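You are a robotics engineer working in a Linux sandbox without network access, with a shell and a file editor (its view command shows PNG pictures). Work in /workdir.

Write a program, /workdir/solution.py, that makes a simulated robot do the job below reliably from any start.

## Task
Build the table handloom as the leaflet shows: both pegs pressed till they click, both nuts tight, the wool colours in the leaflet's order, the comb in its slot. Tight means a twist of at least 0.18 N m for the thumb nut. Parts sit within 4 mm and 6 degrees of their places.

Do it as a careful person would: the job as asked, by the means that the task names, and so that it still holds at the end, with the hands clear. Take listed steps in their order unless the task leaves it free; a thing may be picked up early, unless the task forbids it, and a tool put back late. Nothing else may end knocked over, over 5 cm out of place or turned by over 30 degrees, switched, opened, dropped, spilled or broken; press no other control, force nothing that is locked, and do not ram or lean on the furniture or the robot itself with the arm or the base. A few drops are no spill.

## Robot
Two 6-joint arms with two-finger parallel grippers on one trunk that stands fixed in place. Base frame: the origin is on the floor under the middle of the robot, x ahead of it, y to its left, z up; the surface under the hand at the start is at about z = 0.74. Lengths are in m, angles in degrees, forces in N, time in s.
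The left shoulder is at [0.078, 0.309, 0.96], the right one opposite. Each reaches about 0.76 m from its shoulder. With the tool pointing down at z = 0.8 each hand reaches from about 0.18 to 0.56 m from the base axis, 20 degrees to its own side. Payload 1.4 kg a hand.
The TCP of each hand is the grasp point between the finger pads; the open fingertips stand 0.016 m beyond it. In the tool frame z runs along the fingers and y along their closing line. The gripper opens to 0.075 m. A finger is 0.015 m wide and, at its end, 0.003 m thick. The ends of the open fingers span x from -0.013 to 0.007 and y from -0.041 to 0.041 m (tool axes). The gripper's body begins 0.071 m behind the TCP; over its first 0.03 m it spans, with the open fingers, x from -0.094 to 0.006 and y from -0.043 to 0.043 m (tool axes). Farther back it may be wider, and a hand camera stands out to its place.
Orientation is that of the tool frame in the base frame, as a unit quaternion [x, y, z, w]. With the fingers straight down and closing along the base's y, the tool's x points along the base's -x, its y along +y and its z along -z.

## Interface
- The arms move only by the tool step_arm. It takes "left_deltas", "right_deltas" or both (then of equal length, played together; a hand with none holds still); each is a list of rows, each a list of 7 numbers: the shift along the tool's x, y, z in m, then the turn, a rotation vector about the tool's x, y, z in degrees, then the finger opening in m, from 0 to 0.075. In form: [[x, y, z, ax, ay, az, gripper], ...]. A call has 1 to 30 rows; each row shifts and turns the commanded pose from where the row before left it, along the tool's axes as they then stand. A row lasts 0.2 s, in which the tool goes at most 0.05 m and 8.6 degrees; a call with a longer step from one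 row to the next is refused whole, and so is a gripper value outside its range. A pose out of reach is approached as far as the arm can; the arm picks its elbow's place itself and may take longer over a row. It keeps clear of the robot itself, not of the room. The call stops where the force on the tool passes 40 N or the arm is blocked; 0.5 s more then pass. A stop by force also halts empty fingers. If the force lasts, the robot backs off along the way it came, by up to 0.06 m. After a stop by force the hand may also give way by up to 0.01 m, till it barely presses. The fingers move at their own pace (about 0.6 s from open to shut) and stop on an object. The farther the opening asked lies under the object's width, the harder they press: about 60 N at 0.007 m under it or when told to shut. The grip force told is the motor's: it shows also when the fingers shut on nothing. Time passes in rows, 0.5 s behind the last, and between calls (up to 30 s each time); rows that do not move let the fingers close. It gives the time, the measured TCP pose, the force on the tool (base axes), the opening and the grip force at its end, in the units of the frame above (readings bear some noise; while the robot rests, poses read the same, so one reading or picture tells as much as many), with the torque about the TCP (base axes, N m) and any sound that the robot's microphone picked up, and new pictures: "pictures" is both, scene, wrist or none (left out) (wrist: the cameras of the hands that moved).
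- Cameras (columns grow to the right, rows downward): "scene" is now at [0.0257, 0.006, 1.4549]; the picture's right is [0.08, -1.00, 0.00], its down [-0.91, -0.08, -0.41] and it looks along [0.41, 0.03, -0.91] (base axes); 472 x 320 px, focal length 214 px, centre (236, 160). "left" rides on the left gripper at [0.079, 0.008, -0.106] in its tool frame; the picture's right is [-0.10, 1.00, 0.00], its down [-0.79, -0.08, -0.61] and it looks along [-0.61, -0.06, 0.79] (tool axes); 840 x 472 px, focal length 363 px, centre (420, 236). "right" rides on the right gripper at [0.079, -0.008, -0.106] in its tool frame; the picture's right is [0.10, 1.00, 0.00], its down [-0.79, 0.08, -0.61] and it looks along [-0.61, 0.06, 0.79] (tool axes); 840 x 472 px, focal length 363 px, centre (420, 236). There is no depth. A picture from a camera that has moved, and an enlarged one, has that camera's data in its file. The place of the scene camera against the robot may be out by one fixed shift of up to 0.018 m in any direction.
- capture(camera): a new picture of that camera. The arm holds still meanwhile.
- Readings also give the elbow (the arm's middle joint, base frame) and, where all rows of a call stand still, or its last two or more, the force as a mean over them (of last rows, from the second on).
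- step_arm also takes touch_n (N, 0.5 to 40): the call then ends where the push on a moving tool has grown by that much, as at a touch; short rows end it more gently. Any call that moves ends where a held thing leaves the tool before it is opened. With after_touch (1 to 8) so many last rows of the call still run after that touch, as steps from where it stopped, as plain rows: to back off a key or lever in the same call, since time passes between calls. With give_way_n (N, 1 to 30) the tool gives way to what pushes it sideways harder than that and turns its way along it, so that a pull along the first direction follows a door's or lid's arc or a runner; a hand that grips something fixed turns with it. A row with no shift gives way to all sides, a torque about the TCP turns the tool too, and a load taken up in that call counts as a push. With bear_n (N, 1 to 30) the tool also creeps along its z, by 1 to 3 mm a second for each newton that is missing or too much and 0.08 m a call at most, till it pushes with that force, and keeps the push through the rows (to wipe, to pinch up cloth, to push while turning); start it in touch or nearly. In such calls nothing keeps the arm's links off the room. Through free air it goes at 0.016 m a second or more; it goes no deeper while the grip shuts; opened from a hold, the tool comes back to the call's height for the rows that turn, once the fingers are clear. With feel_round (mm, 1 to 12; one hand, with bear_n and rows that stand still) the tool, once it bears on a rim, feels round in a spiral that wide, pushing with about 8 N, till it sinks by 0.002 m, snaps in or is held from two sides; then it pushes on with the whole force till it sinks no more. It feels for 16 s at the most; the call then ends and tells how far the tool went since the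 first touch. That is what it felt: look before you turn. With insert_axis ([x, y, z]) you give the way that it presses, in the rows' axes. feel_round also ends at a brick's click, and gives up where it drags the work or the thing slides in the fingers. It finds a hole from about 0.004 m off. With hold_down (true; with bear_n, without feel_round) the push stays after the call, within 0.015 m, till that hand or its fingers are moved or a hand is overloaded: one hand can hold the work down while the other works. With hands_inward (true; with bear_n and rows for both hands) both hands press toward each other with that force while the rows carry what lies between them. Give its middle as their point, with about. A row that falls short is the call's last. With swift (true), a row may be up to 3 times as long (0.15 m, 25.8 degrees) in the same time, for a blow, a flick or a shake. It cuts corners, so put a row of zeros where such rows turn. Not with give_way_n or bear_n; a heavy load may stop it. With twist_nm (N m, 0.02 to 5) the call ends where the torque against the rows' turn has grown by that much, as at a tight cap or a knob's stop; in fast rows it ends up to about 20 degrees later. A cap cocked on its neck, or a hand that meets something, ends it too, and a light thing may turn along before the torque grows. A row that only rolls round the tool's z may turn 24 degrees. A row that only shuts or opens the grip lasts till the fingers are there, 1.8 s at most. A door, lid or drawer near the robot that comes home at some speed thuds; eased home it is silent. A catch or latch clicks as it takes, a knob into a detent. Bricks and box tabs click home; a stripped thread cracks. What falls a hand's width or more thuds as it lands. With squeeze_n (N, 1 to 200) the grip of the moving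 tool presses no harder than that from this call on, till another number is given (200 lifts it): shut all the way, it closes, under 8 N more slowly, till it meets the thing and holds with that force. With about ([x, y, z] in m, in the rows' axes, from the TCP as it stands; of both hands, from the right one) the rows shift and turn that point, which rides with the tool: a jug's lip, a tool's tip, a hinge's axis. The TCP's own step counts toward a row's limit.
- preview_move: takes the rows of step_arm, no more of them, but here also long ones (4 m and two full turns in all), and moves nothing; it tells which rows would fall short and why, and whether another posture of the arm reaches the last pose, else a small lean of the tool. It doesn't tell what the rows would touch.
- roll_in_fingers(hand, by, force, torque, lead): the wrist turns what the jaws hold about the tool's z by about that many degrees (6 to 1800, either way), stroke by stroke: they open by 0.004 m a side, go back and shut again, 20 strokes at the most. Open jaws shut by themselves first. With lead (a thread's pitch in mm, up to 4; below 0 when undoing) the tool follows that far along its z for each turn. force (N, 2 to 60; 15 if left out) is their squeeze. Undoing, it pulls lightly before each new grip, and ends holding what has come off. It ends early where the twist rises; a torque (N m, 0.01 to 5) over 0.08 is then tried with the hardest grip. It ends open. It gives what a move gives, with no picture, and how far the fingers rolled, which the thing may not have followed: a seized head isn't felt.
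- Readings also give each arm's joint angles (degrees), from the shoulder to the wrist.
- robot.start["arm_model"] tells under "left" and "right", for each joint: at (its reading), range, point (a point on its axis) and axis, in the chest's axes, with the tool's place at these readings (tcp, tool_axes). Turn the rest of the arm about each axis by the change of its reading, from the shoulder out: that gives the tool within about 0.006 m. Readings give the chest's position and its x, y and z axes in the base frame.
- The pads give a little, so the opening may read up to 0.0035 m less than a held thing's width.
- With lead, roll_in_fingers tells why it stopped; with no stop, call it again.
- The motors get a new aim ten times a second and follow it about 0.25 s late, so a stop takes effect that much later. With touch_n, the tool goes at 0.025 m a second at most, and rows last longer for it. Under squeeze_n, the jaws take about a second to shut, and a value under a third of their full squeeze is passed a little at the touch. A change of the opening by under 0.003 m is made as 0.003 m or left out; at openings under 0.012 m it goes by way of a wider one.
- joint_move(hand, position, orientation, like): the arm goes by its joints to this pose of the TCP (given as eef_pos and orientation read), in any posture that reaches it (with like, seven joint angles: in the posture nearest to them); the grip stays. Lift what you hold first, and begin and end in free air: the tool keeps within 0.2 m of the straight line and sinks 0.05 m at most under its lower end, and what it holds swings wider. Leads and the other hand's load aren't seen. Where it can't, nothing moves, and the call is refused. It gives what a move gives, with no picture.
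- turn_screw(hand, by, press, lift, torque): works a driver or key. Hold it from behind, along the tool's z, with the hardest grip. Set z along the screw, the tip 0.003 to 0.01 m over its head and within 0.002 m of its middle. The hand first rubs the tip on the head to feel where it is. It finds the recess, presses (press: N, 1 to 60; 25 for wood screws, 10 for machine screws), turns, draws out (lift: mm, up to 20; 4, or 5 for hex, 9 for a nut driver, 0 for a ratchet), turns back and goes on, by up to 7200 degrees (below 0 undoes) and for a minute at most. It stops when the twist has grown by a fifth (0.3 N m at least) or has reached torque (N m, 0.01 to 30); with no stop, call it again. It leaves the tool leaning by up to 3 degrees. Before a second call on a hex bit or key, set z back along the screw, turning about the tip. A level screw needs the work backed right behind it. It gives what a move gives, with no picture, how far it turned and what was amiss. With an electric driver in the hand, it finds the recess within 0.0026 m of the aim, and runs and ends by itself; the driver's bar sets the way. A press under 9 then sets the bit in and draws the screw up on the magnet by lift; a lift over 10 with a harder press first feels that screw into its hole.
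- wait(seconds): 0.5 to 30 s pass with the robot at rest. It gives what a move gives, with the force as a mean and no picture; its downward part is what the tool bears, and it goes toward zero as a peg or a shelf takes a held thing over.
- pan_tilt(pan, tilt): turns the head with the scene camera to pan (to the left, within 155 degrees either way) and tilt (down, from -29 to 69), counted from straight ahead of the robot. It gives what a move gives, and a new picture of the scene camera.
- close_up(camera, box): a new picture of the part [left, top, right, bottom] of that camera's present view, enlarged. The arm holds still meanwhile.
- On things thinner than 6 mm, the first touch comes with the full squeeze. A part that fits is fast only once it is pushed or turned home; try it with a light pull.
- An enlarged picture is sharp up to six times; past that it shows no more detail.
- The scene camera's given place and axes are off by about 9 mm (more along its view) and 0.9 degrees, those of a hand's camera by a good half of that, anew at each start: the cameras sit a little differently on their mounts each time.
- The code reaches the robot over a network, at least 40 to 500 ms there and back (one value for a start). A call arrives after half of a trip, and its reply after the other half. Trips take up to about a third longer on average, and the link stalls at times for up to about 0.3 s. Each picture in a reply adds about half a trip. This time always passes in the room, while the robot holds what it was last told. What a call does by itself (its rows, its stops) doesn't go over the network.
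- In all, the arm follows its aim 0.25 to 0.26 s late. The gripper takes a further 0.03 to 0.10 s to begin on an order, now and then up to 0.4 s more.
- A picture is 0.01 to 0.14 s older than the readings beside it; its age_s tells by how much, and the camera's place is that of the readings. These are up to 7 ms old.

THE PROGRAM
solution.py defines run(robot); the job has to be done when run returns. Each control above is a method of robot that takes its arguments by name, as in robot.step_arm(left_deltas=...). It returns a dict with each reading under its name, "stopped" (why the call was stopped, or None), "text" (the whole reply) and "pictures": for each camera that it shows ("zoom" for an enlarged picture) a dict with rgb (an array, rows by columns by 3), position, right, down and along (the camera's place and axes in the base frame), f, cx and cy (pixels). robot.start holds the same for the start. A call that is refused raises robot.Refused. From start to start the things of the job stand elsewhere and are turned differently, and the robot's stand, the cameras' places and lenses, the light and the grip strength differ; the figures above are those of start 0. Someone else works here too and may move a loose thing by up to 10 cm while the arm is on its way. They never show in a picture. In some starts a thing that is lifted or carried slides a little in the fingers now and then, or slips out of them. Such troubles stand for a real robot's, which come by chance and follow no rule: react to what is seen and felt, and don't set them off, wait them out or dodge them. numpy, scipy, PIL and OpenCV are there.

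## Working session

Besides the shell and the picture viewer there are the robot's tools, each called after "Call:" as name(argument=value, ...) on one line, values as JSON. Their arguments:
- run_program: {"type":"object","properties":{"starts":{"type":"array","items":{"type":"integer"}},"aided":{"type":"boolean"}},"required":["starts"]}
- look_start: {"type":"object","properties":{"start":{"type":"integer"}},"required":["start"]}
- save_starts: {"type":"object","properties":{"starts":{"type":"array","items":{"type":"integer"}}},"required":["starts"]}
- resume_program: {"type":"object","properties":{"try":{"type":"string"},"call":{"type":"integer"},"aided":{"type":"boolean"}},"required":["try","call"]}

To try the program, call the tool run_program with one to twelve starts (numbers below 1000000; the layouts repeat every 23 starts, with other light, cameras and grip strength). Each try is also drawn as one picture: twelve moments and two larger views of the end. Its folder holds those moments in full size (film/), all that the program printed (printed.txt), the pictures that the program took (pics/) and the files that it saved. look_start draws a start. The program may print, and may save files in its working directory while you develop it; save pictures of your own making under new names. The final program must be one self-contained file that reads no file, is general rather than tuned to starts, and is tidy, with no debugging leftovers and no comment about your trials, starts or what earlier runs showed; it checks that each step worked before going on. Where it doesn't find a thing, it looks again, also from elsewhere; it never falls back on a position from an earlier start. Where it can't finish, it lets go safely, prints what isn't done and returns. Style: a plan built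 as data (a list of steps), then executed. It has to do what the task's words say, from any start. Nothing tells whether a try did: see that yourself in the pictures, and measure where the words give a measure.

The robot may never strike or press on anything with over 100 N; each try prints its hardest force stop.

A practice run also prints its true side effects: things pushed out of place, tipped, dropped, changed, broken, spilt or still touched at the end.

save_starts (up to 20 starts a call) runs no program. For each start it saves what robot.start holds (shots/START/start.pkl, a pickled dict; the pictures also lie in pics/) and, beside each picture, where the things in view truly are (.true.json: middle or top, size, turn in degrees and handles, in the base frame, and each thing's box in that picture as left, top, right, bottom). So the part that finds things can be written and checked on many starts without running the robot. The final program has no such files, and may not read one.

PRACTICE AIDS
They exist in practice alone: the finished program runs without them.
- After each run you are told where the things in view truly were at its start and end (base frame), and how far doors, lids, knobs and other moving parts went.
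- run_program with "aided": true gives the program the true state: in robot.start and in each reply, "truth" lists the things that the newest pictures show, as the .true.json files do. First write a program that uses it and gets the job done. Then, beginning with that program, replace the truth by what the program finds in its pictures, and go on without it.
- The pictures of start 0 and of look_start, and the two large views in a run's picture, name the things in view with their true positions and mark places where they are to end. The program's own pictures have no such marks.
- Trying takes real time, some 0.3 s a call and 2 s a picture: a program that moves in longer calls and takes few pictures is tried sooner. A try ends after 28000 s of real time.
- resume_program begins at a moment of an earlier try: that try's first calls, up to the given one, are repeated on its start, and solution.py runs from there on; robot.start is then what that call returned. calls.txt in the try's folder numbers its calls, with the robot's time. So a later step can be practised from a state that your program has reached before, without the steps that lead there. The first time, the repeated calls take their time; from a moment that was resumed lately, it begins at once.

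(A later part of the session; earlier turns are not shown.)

```bash
cd /workdir && cat src/75_fitter.py src/80_builder.py src/90_plan.py
```

```text
# ---------------------------------------------------------------- steering parts home

class Fitter(Hands):
    """Steers a held part into its place by sight: its own hand's camera, the other hand's and the head's."""

    def __init__(self, robot, kit):
        super().__init__(robot, kit)
        self.placed = {}    # the fitted parts, by the names of their places
        self.job = None     # the part that is on its way in, the name of its place and its goal
        self.focus = None   # the point that the cameras attend to

    def watch(self, arm, coming):
        """Sets the idle hand where its camera sees the focus from another side, clear of the other hand's poses to come."""
        worker, focus = self.other(arm), self.focus
        poses = [hand_pose(yaw, pitch, focus) @ shift(x, 0, -z) for yaw in range(-180, 180, 15) for pitch in range(-20, 80, 10)
                 for x, z in ((0, .08), (-.03, .11), (0, .14), (0, .2), (.02, .26))]
        x, y, z = apply(inv(arm.T), focus)
        staying = [arm.T] * int(.05 < z < .27 and -.03 < x < .02 and abs(y) < .06)
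        poses = np.array(staying + poses)
        eyes = (poses @ arm.lens.rel)[:, :3, 3]
        sights, own = unit(eyes - focus), unit((coming[-1] @ worker.lens.rel)[:3, 3] - focus)
        costs = arm.strain(poses) + (sights @ own) ** 2 + 3 * (sights[:, 2] - .45) ** 2 + 3 * np.linalg.norm(eyes - focus, axis=1)
        costs[:len(staying)] -= .4
        bodies = [body for T in coming for body in self.bodies(worker, T, min(worker.width + .02, .075))]
        obstacles, cloud = Obstacles(self.fixtures() + bodies), focus + np.array(corners((-.012, .012), (-.012, .012), (0, .015)))
        screens = self.fixtures() + [(worker.gripper(), coming[-1])] + worker.limbs(coming[-1])
        found = []
        for i in np.argsort(costs):
            if costs[i] >= min([9] + [cost + .2 for cost, _ in found]):
                break
            if self.room(arm, poses[i], obstacles, .02) >= .02:
                hidden = np.zeros(len(cloud), bool)
                for shape, T in screens + arm.limbs(poses[i])[:2]:
                    hidden |= shape.hides(apply(inv(T), cloud), apply(inv(T), eyes[i]), -.001)
                found.append((costs[i] + 2 * hidden.mean(), i))
        for _, i in sorted(found)[:3]:
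            path = self.route(arm, poses[i])
            if path:
                return self.check(arm, arm.follow(path))
        self.travel(arm, arm.home)

    def views(self, part):
        near = [arm for arm in self.arms if norm(arm.T[:3, 3] - self.focus) < .3]
        return [arm.lens.view(self.focus[None], .1) for arm in near] + [self.head.view(np.vstack([part.points, self.focus]))]

    def offset(self, part, goal):
        """Looks, and tells how far the part is from its goal."""
        match = self.look(self.views(part), part)
        if not match:
            raise Missing(part)
        counts, shares = np.transpose([match.share(p) for p in (self.base, *self.placed.values())])
        if counts @ shares < max(15, .5 * counts.sum()):
            raise Missing(self.base)
        return gap(goal(), part.T)

    def align(self, part, goal, way, within=.0006, tries=3):
        """Steers the held part to its goal, shifted by the way."""
        for nth in range(tries + 1):
            e = self.offset(part, goal) - np.r_[way, 0, 0, 0]
            if nth == tries or norm(e[:2]) < 1.4 * within and abs(e[2]) < 3 * within and norm(e[3:]) < 20 * within:
                break
            self.check(part.carrier, part.carrier.settle(shift(*way) @ goal() @ inv(part.rel), within, 6, part.rel))
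        if norm(e[:3]) > .006:
            raise Trouble(f'the {part.name} cannot be brought over its place')

    def enter(self, part, goal, rim, depth):
        """Lowers the held part by that depth past the rim. Where it lands on the rim, it is eased across to the hole."""
        arm, trim = part.carrier, np.zeros(6)
        self.check(arm, arm.follow([shift(z=rim - depth) @ goal() @ inv(part.rel)], .002, 1., free=False))
        for force in np.minimum(.6 * np.arange(1, 10), 3):
            e = self.offset(part, goal)
            if e[2] < rim - .6 * depth:
                return True
            if norm(e[:2]) > .005:
                break
            trim -= e * (1, 1, 0, .5, .5, .5)
            T = shift(z=e[2] - .002) @ goal()
            self.check(arm, arm.press(nudge(T, trim) @ inv(part.rel), T[:3, 3], -UP * force, .004))
        self.check(arm, arm.follow([shift(z=rim + .008) @ goal() @ inv(part.rel)], .006, 2., free=False))
        return False

    def insert(self, part, goal, rim, depth=.005):
        self.align(part, goal, UP * (rim + .008), .0015, 1)
        for _ in range(4):
            self.align(part, goal, UP * (rim + .003))
            if self.enter(part, goal, rim, depth):
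                return
        raise Trouble(f'the {part.name} does not go in')

    def lower(self, part, goal, forces, click=False):
        """Brings the held part down to its goal, pressing with these forces in turn till it is there, or till it clicks."""
        arm = part.carrier
        self.check(arm, arm.follow([goal() @ inv(part.rel)], .004, 1., free=False))
        for force in forces:
            reply = arm.press(shift(z=gap(goal(), part.T)[2]) @ goal() @ inv(part.rel), part.T[:3, 3], -UP * force)
            self.check(arm, reply)
            clicked = click and re.search('heard.*(snap|click)', reply['text'])
            home = clicked or self.offset(part, goal)[2] < .0013
            if clicked or home and not click:
                break
        self.check(arm, arm.follow([arm.T], .01, 2., free=False))
        if not home:
            raise Trouble(f'the {part.name} does not go home')

    def loose(self, kind, colour=None):
        """The part of that kind to be fitted next."""
        parts = [part for part in self.parts if part.kind == kind and not part.fitted and colour in (None, part.colour)]
        seen = [part for part in parts if part in self.known]
        if not seen:
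            raise Missing(parts[0])
        return min(seen, key=lambda part: (not part.carrier, norm(part.middle - self.base.middle)))

    @contextlib.contextmanager
    def placing(self, name, part, place, way, upright=1., focus=(0, 0, 0), drop=0.):
        """Fetches the part, carries it to the start of its way in and sets the other hand to watch.

        Yields the part's goal. Once the caller has seated it there, lets go; it may then slide down by the drop.
        """
        alike, way = ALIKE[part.kind], [shift(*self.base.T[:3, :3] @ w) for w in way]
        station = Station(self, part, [shift(z=drop) @ place() @ T for T in alike], way, .012, upright)
        turned = alike[self.fetch(part, station)]
        arm, goal = part.carrier, lambda: shift(z=drop) @ place() @ turned
        coming = [W @ goal() @ inv(part.rel) for W in [*way, SAME]]
        self.travel(arm, shift(z=.005) @ coming[0])
        self.job = part, name, lambda: place() @ turned
        self.focus = apply(way[-1] @ shift(z=drop) @ place(), np.multiply(focus, (1, -arm.sign, 1)))
        self.watch(self.other(arm), [coming[-1] @ shift(z=-BACK)] + coming)
        try:
            yield goal
        except Trouble:
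            offset = gap(goal(), part.T)[:2]
            nearest = np.argmin([norm(W[:2, 3] - offset) for W in way])
            arm.exit = [W @ goal() @ inv(part.rel) for W in way[nearest::-1]]
            raise
        part.put(self.base, shift(z=-drop) @ part.T, 1, 1)
        self.let_go(arm, part)
        if not self.confirm():
            raise Trouble(f'the {part.name} has not stayed in its place')

    def confirm(self):
        """Looks for the part of the job at its goal. If it sits there, it counts as fitted from now on."""
        part, name, goal = self.job
        rod = part.kind in ('beam', 'heddle')
        part.put(self.base, goal(), 1, (.6, 6 if rod else .6, .6))
        part.leeway = spread((1.5, 1.5, 5), (2, 15 if rod else 2, 1))
        if not self.look(self.views(part), part):
            part.lose()
            return False
        e = gap(goal(), part.T)
        if norm(e[:3]) > .0037 or norm(e[3:] - rod * (e[3:] @ part.T[:3, 1]) * part.T[:3, 1]) > .07:
            return False
        part.put(self.base, part.T, *SETTLED.get(part.kind, (0, 0)))
        part.fitted, self.placed[name], self.job = True, part, None
        return True


# ---------------------------------------------------------------- the steps

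class Builder(Fitter):
    """The steps of the job. A side is 1 for left and -1 for right."""

    def know_hands(self):
        for arm in self.arms:
            self.know_hand(arm)

    # The base

    def parking(self):
        """A pose for the base on bare cloth, square to the robot and near enough for both hands to work from above."""
        survey, base, step = self.survey, self.base, .003
        grid, back = survey.grid(step, TABLE), inv(self.base.T)
        under = base.shape.hides(apply(back, grid.reshape(-1, 3) + UP * .001), (back @ self.head.T)[:3, 3], .008)
        free = cv2.medianBlur((survey.cloth(grid) | under.reshape(grid.shape[:2])).astype(np.uint8), 5)
        nearest = min(part.middle[0] for part in self.known)
        for margin in (.025, .012, .004):
            size = (2 * (np.array([.078 + .012, .132 + margin]) / step).astype(int) + 1)
            spots = grid[(cv2.erode(free, np.ones(size, np.uint8), borderValue=0) > 0) & (grid[..., 0] > max(nearest, .375))]
            if len(spots) and spots[:, 0].min() < .47:
                return shift(*spots[np.argmin(spots[:, 0] + .4 * np.abs(spots[:, 1]))])
        raise Trouble('there is no room for the base within reach')

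    def pin_grips(self, end):
        """Grips on the base's two pins that both hands can keep on its way to that pose."""
        grips = []
        for arm in self.arms:
            stations = [Station(self, self.base, [T], [], self.PLAY, .3) for T in (self.base.T, end)]
            pin = Grips.at([((PEG_X, arm.sign * PEG_Y, .048), ROUND, .0078, 0)]).off_floor(self.base, TABLE + DECK)
            skin = arm.gripper(.03).skin
            pin = pin[np.flatnonzero((arm.sign * (pin.G[:, 1] @ np.c_[skin, np.ones(len(skin))].T)).min(1) > .015)]
            grips.append(stations[1].best(arm, pin, stations[0], 4.)[1])
        return grips

    def both(self, paths):
        """Moves both hands at once, through as many poses each."""
        reply = self.robot.step_arm(**{arm.side + '_deltas': arm.rows([arm.reading_for(T) for T in path], .05, 8.5)
                                       for arm, path in zip(self.arms, paths)})
        for arm in self.arms:
            arm.after(reply, lost=reply['stopped'])
        for arm in self.arms:
            self.check(arm, reply)

    def slide_base(self, goal):
        """With a hand on each pin, slides the base to the goal, and eases off again."""
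        base = self.base
        holds, aim = [inv(base.T) @ arm.T for arm in self.arms], base.T
        for _ in range(3):
            way = gap(base.T, goal) * (1, 1, 0, 0, 0, 1)
            if norm(way[:2]) > .004 or abs(way[5]) > .02:
                path = between(aim, nudge(aim, way), .012, 2)[:30]
                self.both([[T @ G for T in path] for G in holds])
                left, right = (apply(arm.T @ inv(G), (PEG_X, arm.sign * PEG_Y, 0)) for arm, G in zip(self.arms, holds))
                x, y, _ = left - right
                base.lay(shift(*(left + right)[:2] / 2, TABLE) @ turn('z', np.degrees(np.arctan2(-x, y))) @ shift(-PEG_X), 3, 2)
                aim = path[-1]
        self.both([[nudge(aim @ G, gap(aim @ G, arm.T) * k) for k in (.3, .6, .9)] for arm, G in zip(self.arms, holds)])

    def draw_base(self):
        """Brings the base to where both hands reach all of the loom."""
        base, goal = self.base, self.parking()
        for _ in range(5):
            way = gap(base.T, goal) * (1, 1, 0, 0, 0, 1)
            if norm(way[:2]) < .015 and abs(way[5]) < .09:
                return
            for share in (1, .6, .3):
                end = nudge(base.T, way * share)
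                grips = self.pin_grips(end)
                if all(grips):
                    break
            else:
                raise Trouble('the base cannot be reached')
            for arm, grip in zip(self.arms, grips):
                self.reach(arm, base, grip)
                self.pinch(arm, base, grip, 30)
            self.slide_base(end)
            for arm in self.arms:
                self.let_go(arm, base)
            if not self.look([arm.lens.view() for arm in self.arms], base):
                raise Missing(base)
            base.lay(base.T, 1, .7)
        raise Trouble('the base does not come along')

    # The parts

    def span(self, point):
        """The pose of something that reaches from this point of one upright to that of the other."""
        left, right = (apply(self.placed['upright', side].T, point) for side in (1, -1))
        y = unit(left - right)
        x = unit(np.cross(y, UP))
        return pose(np.c_[x, y, np.cross(x, y)], (left + right) / 2)

    def stand_upright(self, side):
        part, place = self.loose('upright'), lambda: self.base.T @ shift(POST_X, side * POST_Y, FOOT)
        with self.placing(('upright', side), part, place, [(0, 0, .045)]) as goal:
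            self.insert(part, goal, DECK - FOOT)
            self.lower(part, goal, (2, 4, 7))

    def press_peg(self, side):
        part, place = self.loose('peg'), lambda: self.base.T @ shift(PEG_X, side * PEG_Y, DECK)
        with self.placing(('peg', side), part, place, [(0, 0, .035)], upright=10) as goal:
            self.insert(part, goal, .018)
            self.lower(part, goal, (4, 8, 14, 20, 28), click=True)

    def hang_rod(self, kind, level):
        part, place = self.loose(kind), lambda: self.span((SEAT_X, 0, SEATS[level] + .005))
        way = np.array([(-.045, 0, .05), (-.033, 0, .02), (0, 0, .02)])
        with self.placing(('rod', level), part, place, way, focus=(0, .1, 0)) as goal:
            self.align(part, goal, self.base.T[:3, :3] @ way[0], .0015, 2)
            for w in way[1:] @ self.base.T[:3, :3].T:
                self.check(part.carrier, part.carrier.follow([shift(*w) @ goal() @ inv(part.rel)], .008, 2.))
                self.align(part, goal, w, .0009)
            self.lower(part, goal, (1, 2, 3))

    def lay_rail(self):
        part, place = self.loose('rail'), lambda: self.span((0, 0, POST))
        with self.placing(('rail', 0), part, place, [(0, 0, .043)], focus=(0, POST_Y, 0)) as goal:
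            self.insert(part, goal, STUD)
            self.lower(part, goal, (2, 4, 7))

    def nut_seat(self, side):
        return self.placed['upright', side].T @ shift(z=POST + RAIL)

    def set_nut(self, side):
        part, place = self.loose('nut'), lambda: self.nut_seat(side) @ shift(z=THREAD)
        with self.placing(('nut', side), part, place, [(0, 0, .022)]) as goal:
            self.insert(part, goal, STUD - RAIL - THREAD, .004)
            self.lower(part, goal, (1, 2, 4))

    def set_bobbin(self, colour, pin):
        part, rail = self.loose('bobbin', colour), self.placed['rail', 0]
        place = lambda: rail.T @ shift(0, PIN_Y[pin] * np.sign(rail.rel[1, 1]), RAIL)
        with self.placing(('bobbin', pin), part, place, [(0, 0, .032)], drop=.01) as goal:
            self.insert(part, goal, .016)
            self.lower(part, goal, (.5, 1.5, 3))

    def slot_comb(self):
        part, place = self.loose('comb'), lambda: self.base.T @ shift(SLOT_X, 0, DECK - SLOT)
        with self.placing(('comb', 0), part, place, [(0, 0, SLOT + .018)]) as goal:
            self.insert(part, goal, SLOT)
            self.lower(part, goal, (1.5, 3, 6))

    # Turning a nut

    def nut_grip(self, arm, nut, seat):
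        """A grip from which the hand can turn the nut, and by how many degrees."""
        grips = Grips.at([((0, 0, .019), ROUND, .0292, 0)], [(.002, 0)])
        for stroke in (96, 64, 40):
            way = [shift(z=THREAD) @ seat @ turn('z', -a) @ inv(seat) for a in np.linspace(0, stroke, 4)]
            grip = Station(self, nut, [seat], way, .012, 12).best(arm, grips, limit=4.)[1]
            if grip:
                return grip.G[0], stroke
        raise Trouble('the nut cannot be reached')

    def wring(self, arm, hand):
        """Turns the snug nut on with a hard grip, little by little, and tells whether its twist has become high enough.

        Twists count from the first one, which is mostly the joints' friction.
        """
        arm.grip(0., squeeze_n=60)
        twists = []
        for degrees in range(3, 52, 3):
            arm.send(arm.rows([arm.reading_for(hand(degrees))], .02, 1.5) + arm.still(2))
            twists.append(arm.torque[2])
            if min(twists[-2:]) - twists[0] > 1.7 * TIGHT:
                break
        arm.follow([arm.T], free=False)
        return sorted(twists)[-2] - twists[0] > 1.25 * TIGHT

    def tighten_nut(self, side):
        """Runs the nut down its stud stroke by stroke, then tightens it."""
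        nut, arm, seat = self.placed['nut', side], self.arms[side < 0], lambda: self.nut_seat(side)
        G, stroke = self.nut_grip(arm, nut, seat())
        hand = lambda degrees: seat() @ shift(z=height) @ turn('z', -degrees) @ G
        height, angles, snug = gap(seat(), nut.T)[2], np.arange(8, stroke + 1, 8), False
        self.focus, arm.opening = seat()[:3, 3], .041
        self.travel(self.other(arm), self.other(arm).home)
        self.travel(arm, hand(0) @ shift(z=-BACK))
        nut.put(self.base, nut.T, (.4, .4, 1), (.4, .4, 0))
        self.offset(nut, seat)
        arm.settle(hand(0) @ shift(z=-BACK / 2), .001, 3)
        arm.exit = [hand(0) @ shift(z=-BACK)]
        for nth in range(int(360 / stroke * 10)):
            self.check(arm, arm.settle(hand(0), .001, 2))
            if snug or nth % 3 == 0:
                height = max(self.offset(nut, seat)[2], 0)
                arm.settle(hand(0), .001, 2)
            if snug and height < .001 and self.wring(arm, hand):
                nut.put(self.base, nut.T, 0, 0)
                return self.let_go(arm, nut)
            # till the thread has caught, the nut is pressed down lightly as it turns
            pushes = 3 * (height > THREAD - .0006) * np.sin(np.pi * angles / stroke) ** 2
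            path = [arm.pressing(hand(a), nut.T[:3, 3], -UP * push) for a, push in zip(angles, pushes)]
            if not snug:
                arm.opening = 0.
                snug = bool(arm.send(arm.still(2) + arm.rows(path, .02, 8.5) + arm.still(), squeeze_n=20, twist_nm=.15)['stopped'])
                height = max(height - PITCH * stroke / 360, 0)
            else:
                snug = False
            turned = angle((inv(seat()) @ arm.T @ inv(G))[:3, 0], X)
            arm.opening = .041
            arm.send(arm.still() + arm.rows([arm.reading_for(hand(a)) for a in [*angles[angles < turned][::-1], 0]], .02, 8.5))
        raise Trouble('the nut does not come tight')

    # After a trouble, and at the end

    def still_holds(self, arm):
        """Whether the part is in the fingers. If it has moved in them, it is sought anew, and if it cannot be made out, put down."""
        part = arm.held
        self.check(arm, arm.send(arm.still()))
        leeway = part.leeway
        for factor in (1, 2, 3.5):
            part.leeway = leeway * factor
            seen = self.look([arm.lens.view(), self.head.view(part.points, .04)], part)
            part.leeway = leeway
            if seen:
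                return True
        return False

    def free_hand(self, arm):
        """Draws the hand back from where it was working, with its part if it still has that."""
        part = arm.held
        if part and not arm.holding:
            arm.held, arm.grasped = None, 0.
            part.lose()
        elif arm.grasped and not part:
            self.let_go(arm, self.base)
        if not arm.held and arm.opening == 0:
            arm.grip(min(arm.width + .012, .075))
        arm.follow([arm.T] + arm.exit, .008, 3., free=False)
        arm.exit = []

    def put_away(self, part):
        if not (part.kind in SMALL and self.set_down(part, self.deck_station(part)) or self.set_down(part, self.table_station(part))):
            raise Trouble(f'the {part.name} cannot be put down')

    def recover(self, trouble):
        """Frees the hands and finds out anew where things are, so that the step can be tried again."""
        for arm in self.arms:
            self.free_hand(arm)
        wanted = getattr(trouble, 'part', None)
        for arm in self.arms:
            part = arm.held
            if part and wanted is not self.base and self.still_holds(arm):
                return
            if part:
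                self.put_away(part)
        if self.head is None or self.base.rel is None and not self.placed:
            return
        if self.job and not self.job[0].carrier and self.confirm():
            return
        if wanted and not wanted.fitted:
            wanted.lose()
        self.job = None
        self.search(wanted)
        if self.base.rel is None:
            raise Trouble('the base is not to be seen')

    def inspect(self):
        """With the hands clear, looks whether all parts are still in their places."""
        for arm in self.arms:
            self.travel(arm, arm.home)
        match = self.match([self.head.view(np.vstack([part.points for part in self.placed.values()]))])
        for part in self.placed.values():
            count, share = match.share(part)
            if count >= 40 and share < .3:
                raise Trouble(f'the {part.name} has left its place')

    def stand_down(self):
        """Puts down what the hands hold, and takes them out of the way."""
        for arm in self.arms:
            with contextlib.suppress(Trouble, self.robot.Refused):
                self.free_hand(arm)
                if arm.held:
                    self.put_away(arm.held)
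        for arm in self.arms:
            with contextlib.suppress(Trouble, self.robot.Refused):
                if not arm.held:
                    self.travel(arm, arm.home)

    def carry_out(self, step, *arguments):
        """Does one step of the plan, trying again after a trouble."""
        count = len(self.placed)
        for tries_left in range(TRIES, 0, -1):
            try:
                return getattr(self, step)(*arguments)
            except (Trouble, self.robot.Refused) as trouble:
                if tries_left == 1:
                    raise
                with contextlib.suppress(Trouble):
                    self.recover(trouble)
            if len(self.placed) > count:
                return


# ---------------------------------------------------------------- the plan

LEFT, RIGHT = 1, -1
WOOLS = ['red', 'blue', 'cream', 'green', 'yellow', 'black']   # the leaflet's order, from left to right
TRIES = 5

# The parts, in the order in which they are looked for: what is most easily told from the rest comes first.
KIT = [('base',), ('heddle',), *[('bobbin', colour) for colour in ('red', 'blue', 'green', 'yellow', 'black', 'cream')],
       *[(kind,) for kind in ('beam', 'beam', 'rail', 'upright', 'upright', 'comb', 'nut', 'nut', 'peg', 'peg')]]

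PLAN = [
    ('take_stock',), ('know_hands',), ('draw_base',),
    ('stand_upright', LEFT), ('stand_upright', RIGHT),
    ('press_peg', LEFT), ('press_peg', RIGHT),
    ('hang_rod', 'beam', 0), ('hang_rod', 'heddle', 1), ('hang_rod', 'beam', 2),
    ('lay_rail',),
    ('set_nut', RIGHT), ('tighten_nut', RIGHT), ('set_nut', LEFT), ('tighten_nut', LEFT),
    *[('set_bobbin', colour, pin) for pin, colour in enumerate(WOOLS)],
    ('slot_comb',),
    ('inspect',),
]


def run(robot):
    builder = Builder(robot, KIT)
    for nth, step in enumerate(PLAN):
        try:
            builder.carry_out(*step)
        except (Trouble, robot.Refused) as trouble:
            builder.stand_down()
            print(f'Stopped: {trouble}. Not done:', *(' '.join(map(str, rest)) + ';' for rest in PLAN[nth:]))
            return
    print('The loom is built.')
```

```bash
cd /workdir && cat src/10_math.py src/20_shapes.py src/35_node.py
```

```text
"""Builds the table handloom.

The arms read their own pose only roughly, so every part is found, measured in the fingers and
steered home by fitting its edges to pictures. The work is a list of steps (PLAN) that run() carries out.
"""
import contextlib
import itertools
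import re

import cv2
import numpy as np
from scipy.spatial import ConvexHull
from scipy.spatial.transform import Rotation

TABLE = .74          # height of the table top; all poses are told in a frame that has it level there
TRAY = .006          # height of a tray's floor over the table
X, Y, UP = np.eye(3)
SAME = np.eye(4)


class Trouble(Exception):
    """A step did not come out as it should."""


class Missing(Trouble):
    """A part is not where it was believed to be."""

    def __init__(self, part):
        super().__init__(f'the {part.name} is not where it was')
        self.part = part


# ---------------------------------------------------------------- poses

def unit(v):
    v = np.asarray(v, float)
    return v / np.maximum(np.linalg.norm(v, axis=-1, keepdims=True), 1e-12)


def skew(v):
    return np.array([[0, -v[2], v[1]], [v[2], 0, -v[0]], [-v[1], v[0], 0]])


def rot(v):
    return cv2.Rodrigues(np.array(v, float))[0]


def rotvec(R):
    return Rotation.from_matrix(R).as_rotvec()


def pose(R=np.eye(3), p=(0, 0, 0)):
    T = np.eye(4)
    T[:3, :3], T[:3, 3] = R, p
    return T


def shift(x=0., y=0., z=0.):
    return pose(p=(x, y, z))


def turn(axis, degrees):
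    return pose(rot(np.eye(3)['xyz'.index(axis)] * np.radians(degrees)))


def inv(T):
    return pose(T[:3, :3].T, -T[:3, :3].T @ T[:3, 3])


def apply(T, P):
    return np.asarray(P, float) @ T[:3, :3].T + T[:3, 3]


def nudge(T, e, pivot=None):
    """T shifted by e[:3] and turned by e[3:] about the pivot (its own origin if none), in the outer axes."""
    R, pivot = rot(e[3:]), T[:3, 3] if pivot is None else pivot
    return pose(R @ T[:3, :3], pivot + R @ (T[:3, 3] - pivot) + e[:3])


def gap(A, B):
    """The nudge that takes pose A to pose B."""
    return np.r_[B[:3, 3] - A[:3, 3], rotvec(B[:3, :3] @ A[:3, :3].T)]


def norm(v):
    return float(np.linalg.norm(v))


def angle(a, b):
    return float(np.degrees(np.arccos(np.clip(unit(a) @ unit(b), -1, 1))))


def between(A, B, step, degrees):
    """Poses on the straight way from A (left out) to B."""
    e = gap(A, B)
    n = int(max(1, np.ceil(norm(e[:3]) / step), np.ceil(np.degrees(norm(e[3:])) / degrees)))
    return [nudge(A, e * (i + 1) / n) for i in range(n)]


def hand_pose(yaw, pitch, p):
    """Fingers pointing down at p, then pitched forward and yawed."""
    return shift(*p) @ turn('z', yaw) @ turn('y', 180 - pitch)


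# ---------------------------------------------------------------- shapes

def corners(x, y, z):
    return list(itertools.product(x, y, z))


class Shape:
    """A rigid thing as edge samples (to find it in pictures) and convex solids (for what it hides or hits)."""

    def __init__(self, step=.003):
        self.step, self.cones, self.solids = step, [], []
        self.edges, self.skin = np.zeros((0, 12)), np.zeros((0, 3))
        self.sharp = np.inf   # the edges from this one on are rounded, and show only as outlines

    def line(self, a, b, n1, n2):
        """An edge from a to b between faces with these normals."""
        a, b = np.array(a, float), np.array(b, float)
        steps = norm(b - a) / self.step
        n = int(np.clip(steps, 1, 10 + steps / 3))
        P = a + (b - a) * ((np.arange(n) + .5) / n)[:, None]
        self.edges = np.vstack([self.edges, np.c_[P, np.tile(np.r_[unit(b - a), n1, n2], (n, 1))]])
        return self

    def solid(self, points, edges=True):
        points = np.array(points, float)
        hull = ConvexHull(points)
        planes, skin = hull.equations, [self.skin, points[hull.vertices]]
        self.solids.append(np.unique(planes.round(6), axis=0))
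        for i, triangle in enumerate(hull.simplices):
            for k, j in enumerate(hull.neighbors[i]):
                if j > i and planes[i, :3] @ planes[j, :3] < .99:
                    a, b = points[np.delete(triangle, k)]
                    skin.append(np.linspace(a, b, int(norm(b - a) / .012) + 2)[1:-1])
                    if edges:
                        self.line(a, b, planes[i, :3], planes[j, :3])
        self.skin = np.vstack(skin)
        self.middle = (self.skin.min(0) + self.skin.max(0)) / 2
        self.radius = np.linalg.norm(self.skin - self.middle, axis=1).max()
        counts = [len(s) for s in self.solids]
        self.planes, self.first = np.vstack(self.solids), np.cumsum([0] + counts[:-1])
        return self

    def box(self, x, y, z, edges=True):
        return self.solid(corners(x, y, z), edges)

    def ring(self, T, r, z, side, face):
        n = int(np.clip(9 * r / self.step, 12, 40))
        a = (np.arange(n) + .5) * 2 * np.pi / n
        out, R = np.c_[np.cos(a), np.sin(a), 0 * a], T[:3, :3].T
        normals = [(out * m[0] + UP * m[1]) @ R for m in (side, face)]
        self.edges = np.vstack([self.edges, np.c_[apply(T, out * r + UP * z), np.cross(UP, out) @ R, *normals]])
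        return self

    def lathe(self, profile, T=np.eye(4), bore=0.):
        """A turned body; the profile lists (radius, height) from the foot up."""
        profile = np.array(profile, float)
        normals = [(0, -1)] + [(b, -a) for a, b in unit(np.diff(profile, axis=0))] + [(0, 1)]
        for i, (r, z) in enumerate(profile):
            if np.dot(normals[i], normals[i + 1]) < .6:
                self.ring(T, r, z, normals[i], normals[i + 1])
            if i and z > profile[i - 1, 1] + 1e-5:
                self.cones.append((T, *profile[i - 1], r, z))
                around = np.arange(10) * np.pi / 5
                rims = [(q * np.cos(b), q * np.sin(b), h) for q, h in profile[i - 1:i + 1] for b in around]
                self.solid(apply(T, rims), False)
        if bore:
            self.ring(T, bore, profile[-1, 1], (0, 1), (0, 1))
        return self

    def pocket(self, x, y, z):
        c = [(x[0], y[0], z), (x[1], y[0], z), (x[1], y[1], z), (x[0], y[1], z)]
        for i in range(4):
            self.line(c[i - 1], c[i], UP, UP)
        return self

    def distance(self, P):
        """How far the points are outside the shape, at least."""
        heights = P @ self.planes[:, :3].T + self.planes[:, 3]
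        return np.maximum.reduceat(heights, self.first, axis=1).min(1)

    def hides(self, P, eye, margin):
        """Which of the points the shape, grown by the margin, hides from the eye."""
        hidden = np.zeros(len(P), bool)
        near = np.linalg.norm(np.cross(unit(eye - P), self.middle - P), axis=1) < self.radius + 2 * abs(margin)
        if near.any():
            P = P[near]
            rate = (eye - P) @ self.planes[:, :3].T
            t = (margin - P @ self.planes[:, :3].T - self.planes[:, 3]) / np.where(rate == 0, 1e-12, rate)
            enter = np.maximum.reduceat(np.where(rate < 0, t, 0), self.first, axis=1)
            leave = np.minimum.reduceat(np.where(rate >= 0, t, 1), self.first, axis=1)
            hidden[near] = (np.maximum(enter, 0) < np.minimum(leave, 1)).any(1)
        return hidden

    def outline(self, eye):
        """Points, directions and weights of the edges that an eye at this place sees."""
        E = self.edges
        sight = unit(eye - E[:, :3])
        a, b = (sight * E[:, 6:9]).sum(1), (sight * E[:, 9:12]).sum(1)
        keep = np.where(np.arange(len(E)) < self.sharp, np.maximum(a, b) > .1, a * b < 0)
        P, D, W = [E[keep, :3]], [E[keep, 3:6]], [np.where(np.minimum(a, b) < 0, 1, .7)[keep]]
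        for T, r0, z0, r1, z1 in self.cones:
            e = apply(inv(T), eye)
            c = (r0 + (r1 - r0) / (z1 - z0) * (e[2] - z0)) / max(np.hypot(e[0], e[1]), 1e-9)
            if abs(c) < .98:
                n = int(np.clip((z1 - z0) / self.step * 1.3, 1, 12))
                for side in np.arctan2(e[1], e[0]) + np.arccos(c) * np.array([-1, 1]):
                    p0, p1 = apply(T, [(r * np.cos(side), r * np.sin(side), z) for r, z in ((r0, z0), (r1, z1))])
                    P.append(p0 + (p1 - p0) * ((np.arange(n) + .5) / n)[:, None])
                    D.append(np.tile(unit(p1 - p0), (n, 1)))
                    W.append(np.ones(n))
        P, D, W = np.vstack(P), np.vstack(D), np.concatenate(W)
        seen = ~self.hides(P, eye, -.0003) if self.solids else np.ones(len(P), bool)
        return P[seen], D[seen], W[seen]


def clearance(a, A, b, B):
    """About how far shape a at pose A is from shape b at pose B (below zero: they overlap)."""
    T = inv(B) @ A
    apart = norm(apply(T, a.middle) - b.middle) - a.radius - b.radius
    if apart > .03:
        return apart
    least = .03
    for one, other, U in ((a, b, T), (b, a, inv(T))):
        P = apply(U, one.skin)
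        P = P[np.linalg.norm(P - other.middle, axis=1) < other.radius + .03]
        if len(P):
            least = min(least, other.distance(P).min())
    return least


# The loom's frame: origin under the middle of the base, x to the back, y to the left, z up.
DECK = .036                      # top of the base
FOOT = .007                      # floor of the mortises
POST = .1662                     # an upright's length without its stud
STUD = .0258                     # the length of the stud on top of it
POST_X, POST_Y = .035, .11       # the mortises' middles
PEG_X, PEG_Y = -.060, .085       # the pins for the pegs
THREAD, PITCH = .006, .001       # how far over the rail a nut meets the thread, and its way for each turn
TIGHT = .18                      # the twist of a tight nut, in N m
SLOT_X, SLOT = -.062, .029       # the comb's slot and its depth
SEATS = .0497 + .044 * np.arange(3)   # floors of an upright's hooks, over its foot
SEAT_X = -.027                   # middle of a hook, from the middle of the upright
RAIL = .014                      # the rail's thickness
PIN_Y = .027 * (2.5 - np.arange(6))   # the bobbins' pins, from left to right


def base_shape():
    s = Shape(.004).box((-.078, .078), (-.132, .132), (0, DECK))
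    s.step = .002
    for k in (-1, 1):
        s.pocket(POST_X + np.array([-.0155, .0155]), k * POST_Y + np.array([-.0084, .0084]), DECK)
        s.lathe([(.0039, DECK), (.0039, .052), (.0031, .054)], shift(PEG_X, k * PEG_Y))
    return s.pocket(SLOT_X + np.array([-.0056, .0056]), (-.0232, .0232), DECK)


def upright_shape():
    y = (-.008, .008)
    s = Shape().solid(corners((-.015, .015), y, (.005, POST)) + corners((-.0135, .0135), (-.0065, .0065), (0,)))
    for z in SEATS:
        s.box((-.042, -.015), y, (z - .0073, z)).box((-.021, -.015), y, (z, z + .009))
        s.solid(corners((-.042, -.033), y, (z, z + .010)) + corners((-.042, -.0365), y, (z + .0135,)))
    return s.lathe([(.003, POST), (.003, POST + STUD)])


def rail_shape():
    s = Shape().box((-.0117, .0117), (-.099, .099), (0, RAIL))
    for k in (-1, 1):
        s.lathe([(.016, 0), (.016, RAIL)], shift(y=k * POST_Y), .0033)
    for y in PIN_Y:
        s.lathe([(.0029, RAIL), (.0029, .0385), (.002, .04)], shift(y=y))
    return s


def rod_shape(r):
    a, reach = (np.arange(8) + .5) * np.pi / 4, r / np.cos(np.pi / 8)
    s = Shape().solid([(reach * np.cos(b), y, reach * np.sin(b)) for b in a for y in (-.1, .1)])
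    for k in (-1, 1):
        s.lathe([(.005, .1), (.005, .1248)], turn('x', 90 * k))
    return s


def peg_shape():
    s = Shape(.002).lathe([(.011, 0), (.011, .02), (.0077, .026), (.0077, .038), (.011, .042), (.011, .046), (.006, .049)])
    return s.ring(SAME, .011, .02, (1, 0), (.88, .48)).ring(SAME, .0077, .026, (1, 0), (1, 0))


def comb_shape(teeth):
    s = Shape(.005 if len(teeth) > 1 else .002)
    for y in teeth:
        s.box((-.004, .004), y, (0, .0264))
    s.step = .002
    s.box((-.0047, .0047), (-.0216, .0216), (.0264, .0358))
    s.sharp, rounding = len(s.edges), .0036 * unit([way for way in corners(*[(-1, 0, 1)] * 3) if any(way)])
    return s.solid([p + way for p in corners((-.0054, .0054), (-.0053, .0053), (.0394, .0814)) for way in rounding])


SHAPES = {
    'base': base_shape(),
    'upright': upright_shape(),
    'rail': rail_shape(),
    'beam': rod_shape(.0115),
    'heddle': rod_shape(.008),
    'comb': comb_shape([(y - .0015, y + .0015) for y in np.linspace(-.0205, .0205, 8)]),
    'nut': Shape(.002).lathe([(.008, 0), (.008, .0058), (.0146, .0058), (.0146, .018)], bore=.00325),
    'peg': peg_shape(),
    'bobbin': Shape(.002).lathe([(.0114, 0), (.0114, .0032), (.0109, .0032), (.0109, .0328), (.0114, .0328), (.0114, .036)],
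                                bore=.0034),
}
SMALL = ('nut', 'peg', 'bobbin')
# How far fitted parts may still wobble, in mm and degrees.
SETTLED = {'upright': (.5, .6), 'rail': (.7, .4), 'beam': (.7, (.2, 3, .2)), 'heddle': (.7, (.2, 3, .2)), 'bobbin': (.4, 0)}
FROM_AFAR = dict(SHAPES, comb=comb_shape([(-.022, .022)]))


def finger_outline(width):
    """The edges of the fingers as the hand's own camera sees them, in the tool's frame."""
    s = Shape(.002)
    eye = unit((.079, 0, -.106))
    for k in (-1, 1):
        V = np.array([(7.6, 1.9, 13), (7.7, 6.6, -13.9), (8.5, 24.6, -59), (5.5, 0, 15.4), (-7.8, -.2, 13.1), (-43.7, 1.1, -32.3)])
        V = (V / 1000 + (0, width / 2, 0)) * (1, k, 1)
        for a, b in ((0, 1), (1, 2), (3, 4), (4, 5), (0, 3)):
            s.line(V[a], V[b], eye, -eye)
    return s


def gripper_shape(width, camera):
    """The fingers and the gripper's body in the tool's frame; with the camera, also all that lies behind them."""
    s = Shape()
    sections = [((-.008, .007), .0025, .0155), ((-.030, .008), .007, -.014), ((-.070, .0085), .025, -.059), ((-.094, .0085), .029, -.071)]
    for k in (-1, 1):
        rims = [corners(x, (k * width / 2, k * (width / 2 + thick)), (z,)) for x, thick, z in sections]
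        for a, b in zip(rims, rims[1:]):
            s.solid(a + b, False)
    s.box((-.094, .0085), (-.045, .045), (-.101, -.061), False)
    if camera:
        s.box((-.082, -.006), (-.038, .038), (-.21, -.101), False)
        s.box((-.01, .08), (-.012, .012), (-.135, -.108), False).box((.064, .108), (-.024, .024), (-.138, -.092), False)
    return s


# ---------------------------------------------------------------- what is where

def spread(mm, degrees, lever=(0, 0, 0)):
    """A square root of a pose's covariance; the turns are about a point that lies the lever behind its origin."""
    M = np.eye(6)
    M[:3, 3:] = -skew(lever)
    sizes = np.r_[np.ones(3) * mm / 1000, np.radians(np.ones(3) * degrees)]
    return (M * sizes)[:, sizes > 0]


class Node:
    """Something with a pose (rel) on a parent, or in the room if it has none, and a doubt about that pose."""

    parent, rel, root = None, None, np.zeros((6, 0))

    @property
    def T(self):
        return self.rel if self.parent is None else self.parent.T @ self.rel

    def line(self):
        return (self.parent.line() if self.parent else []) + [self]

    def doubt(self):
        return self.root

    def learn(self, root, x, cov):
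        self.rel = nudge(self.rel, root @ x)
```

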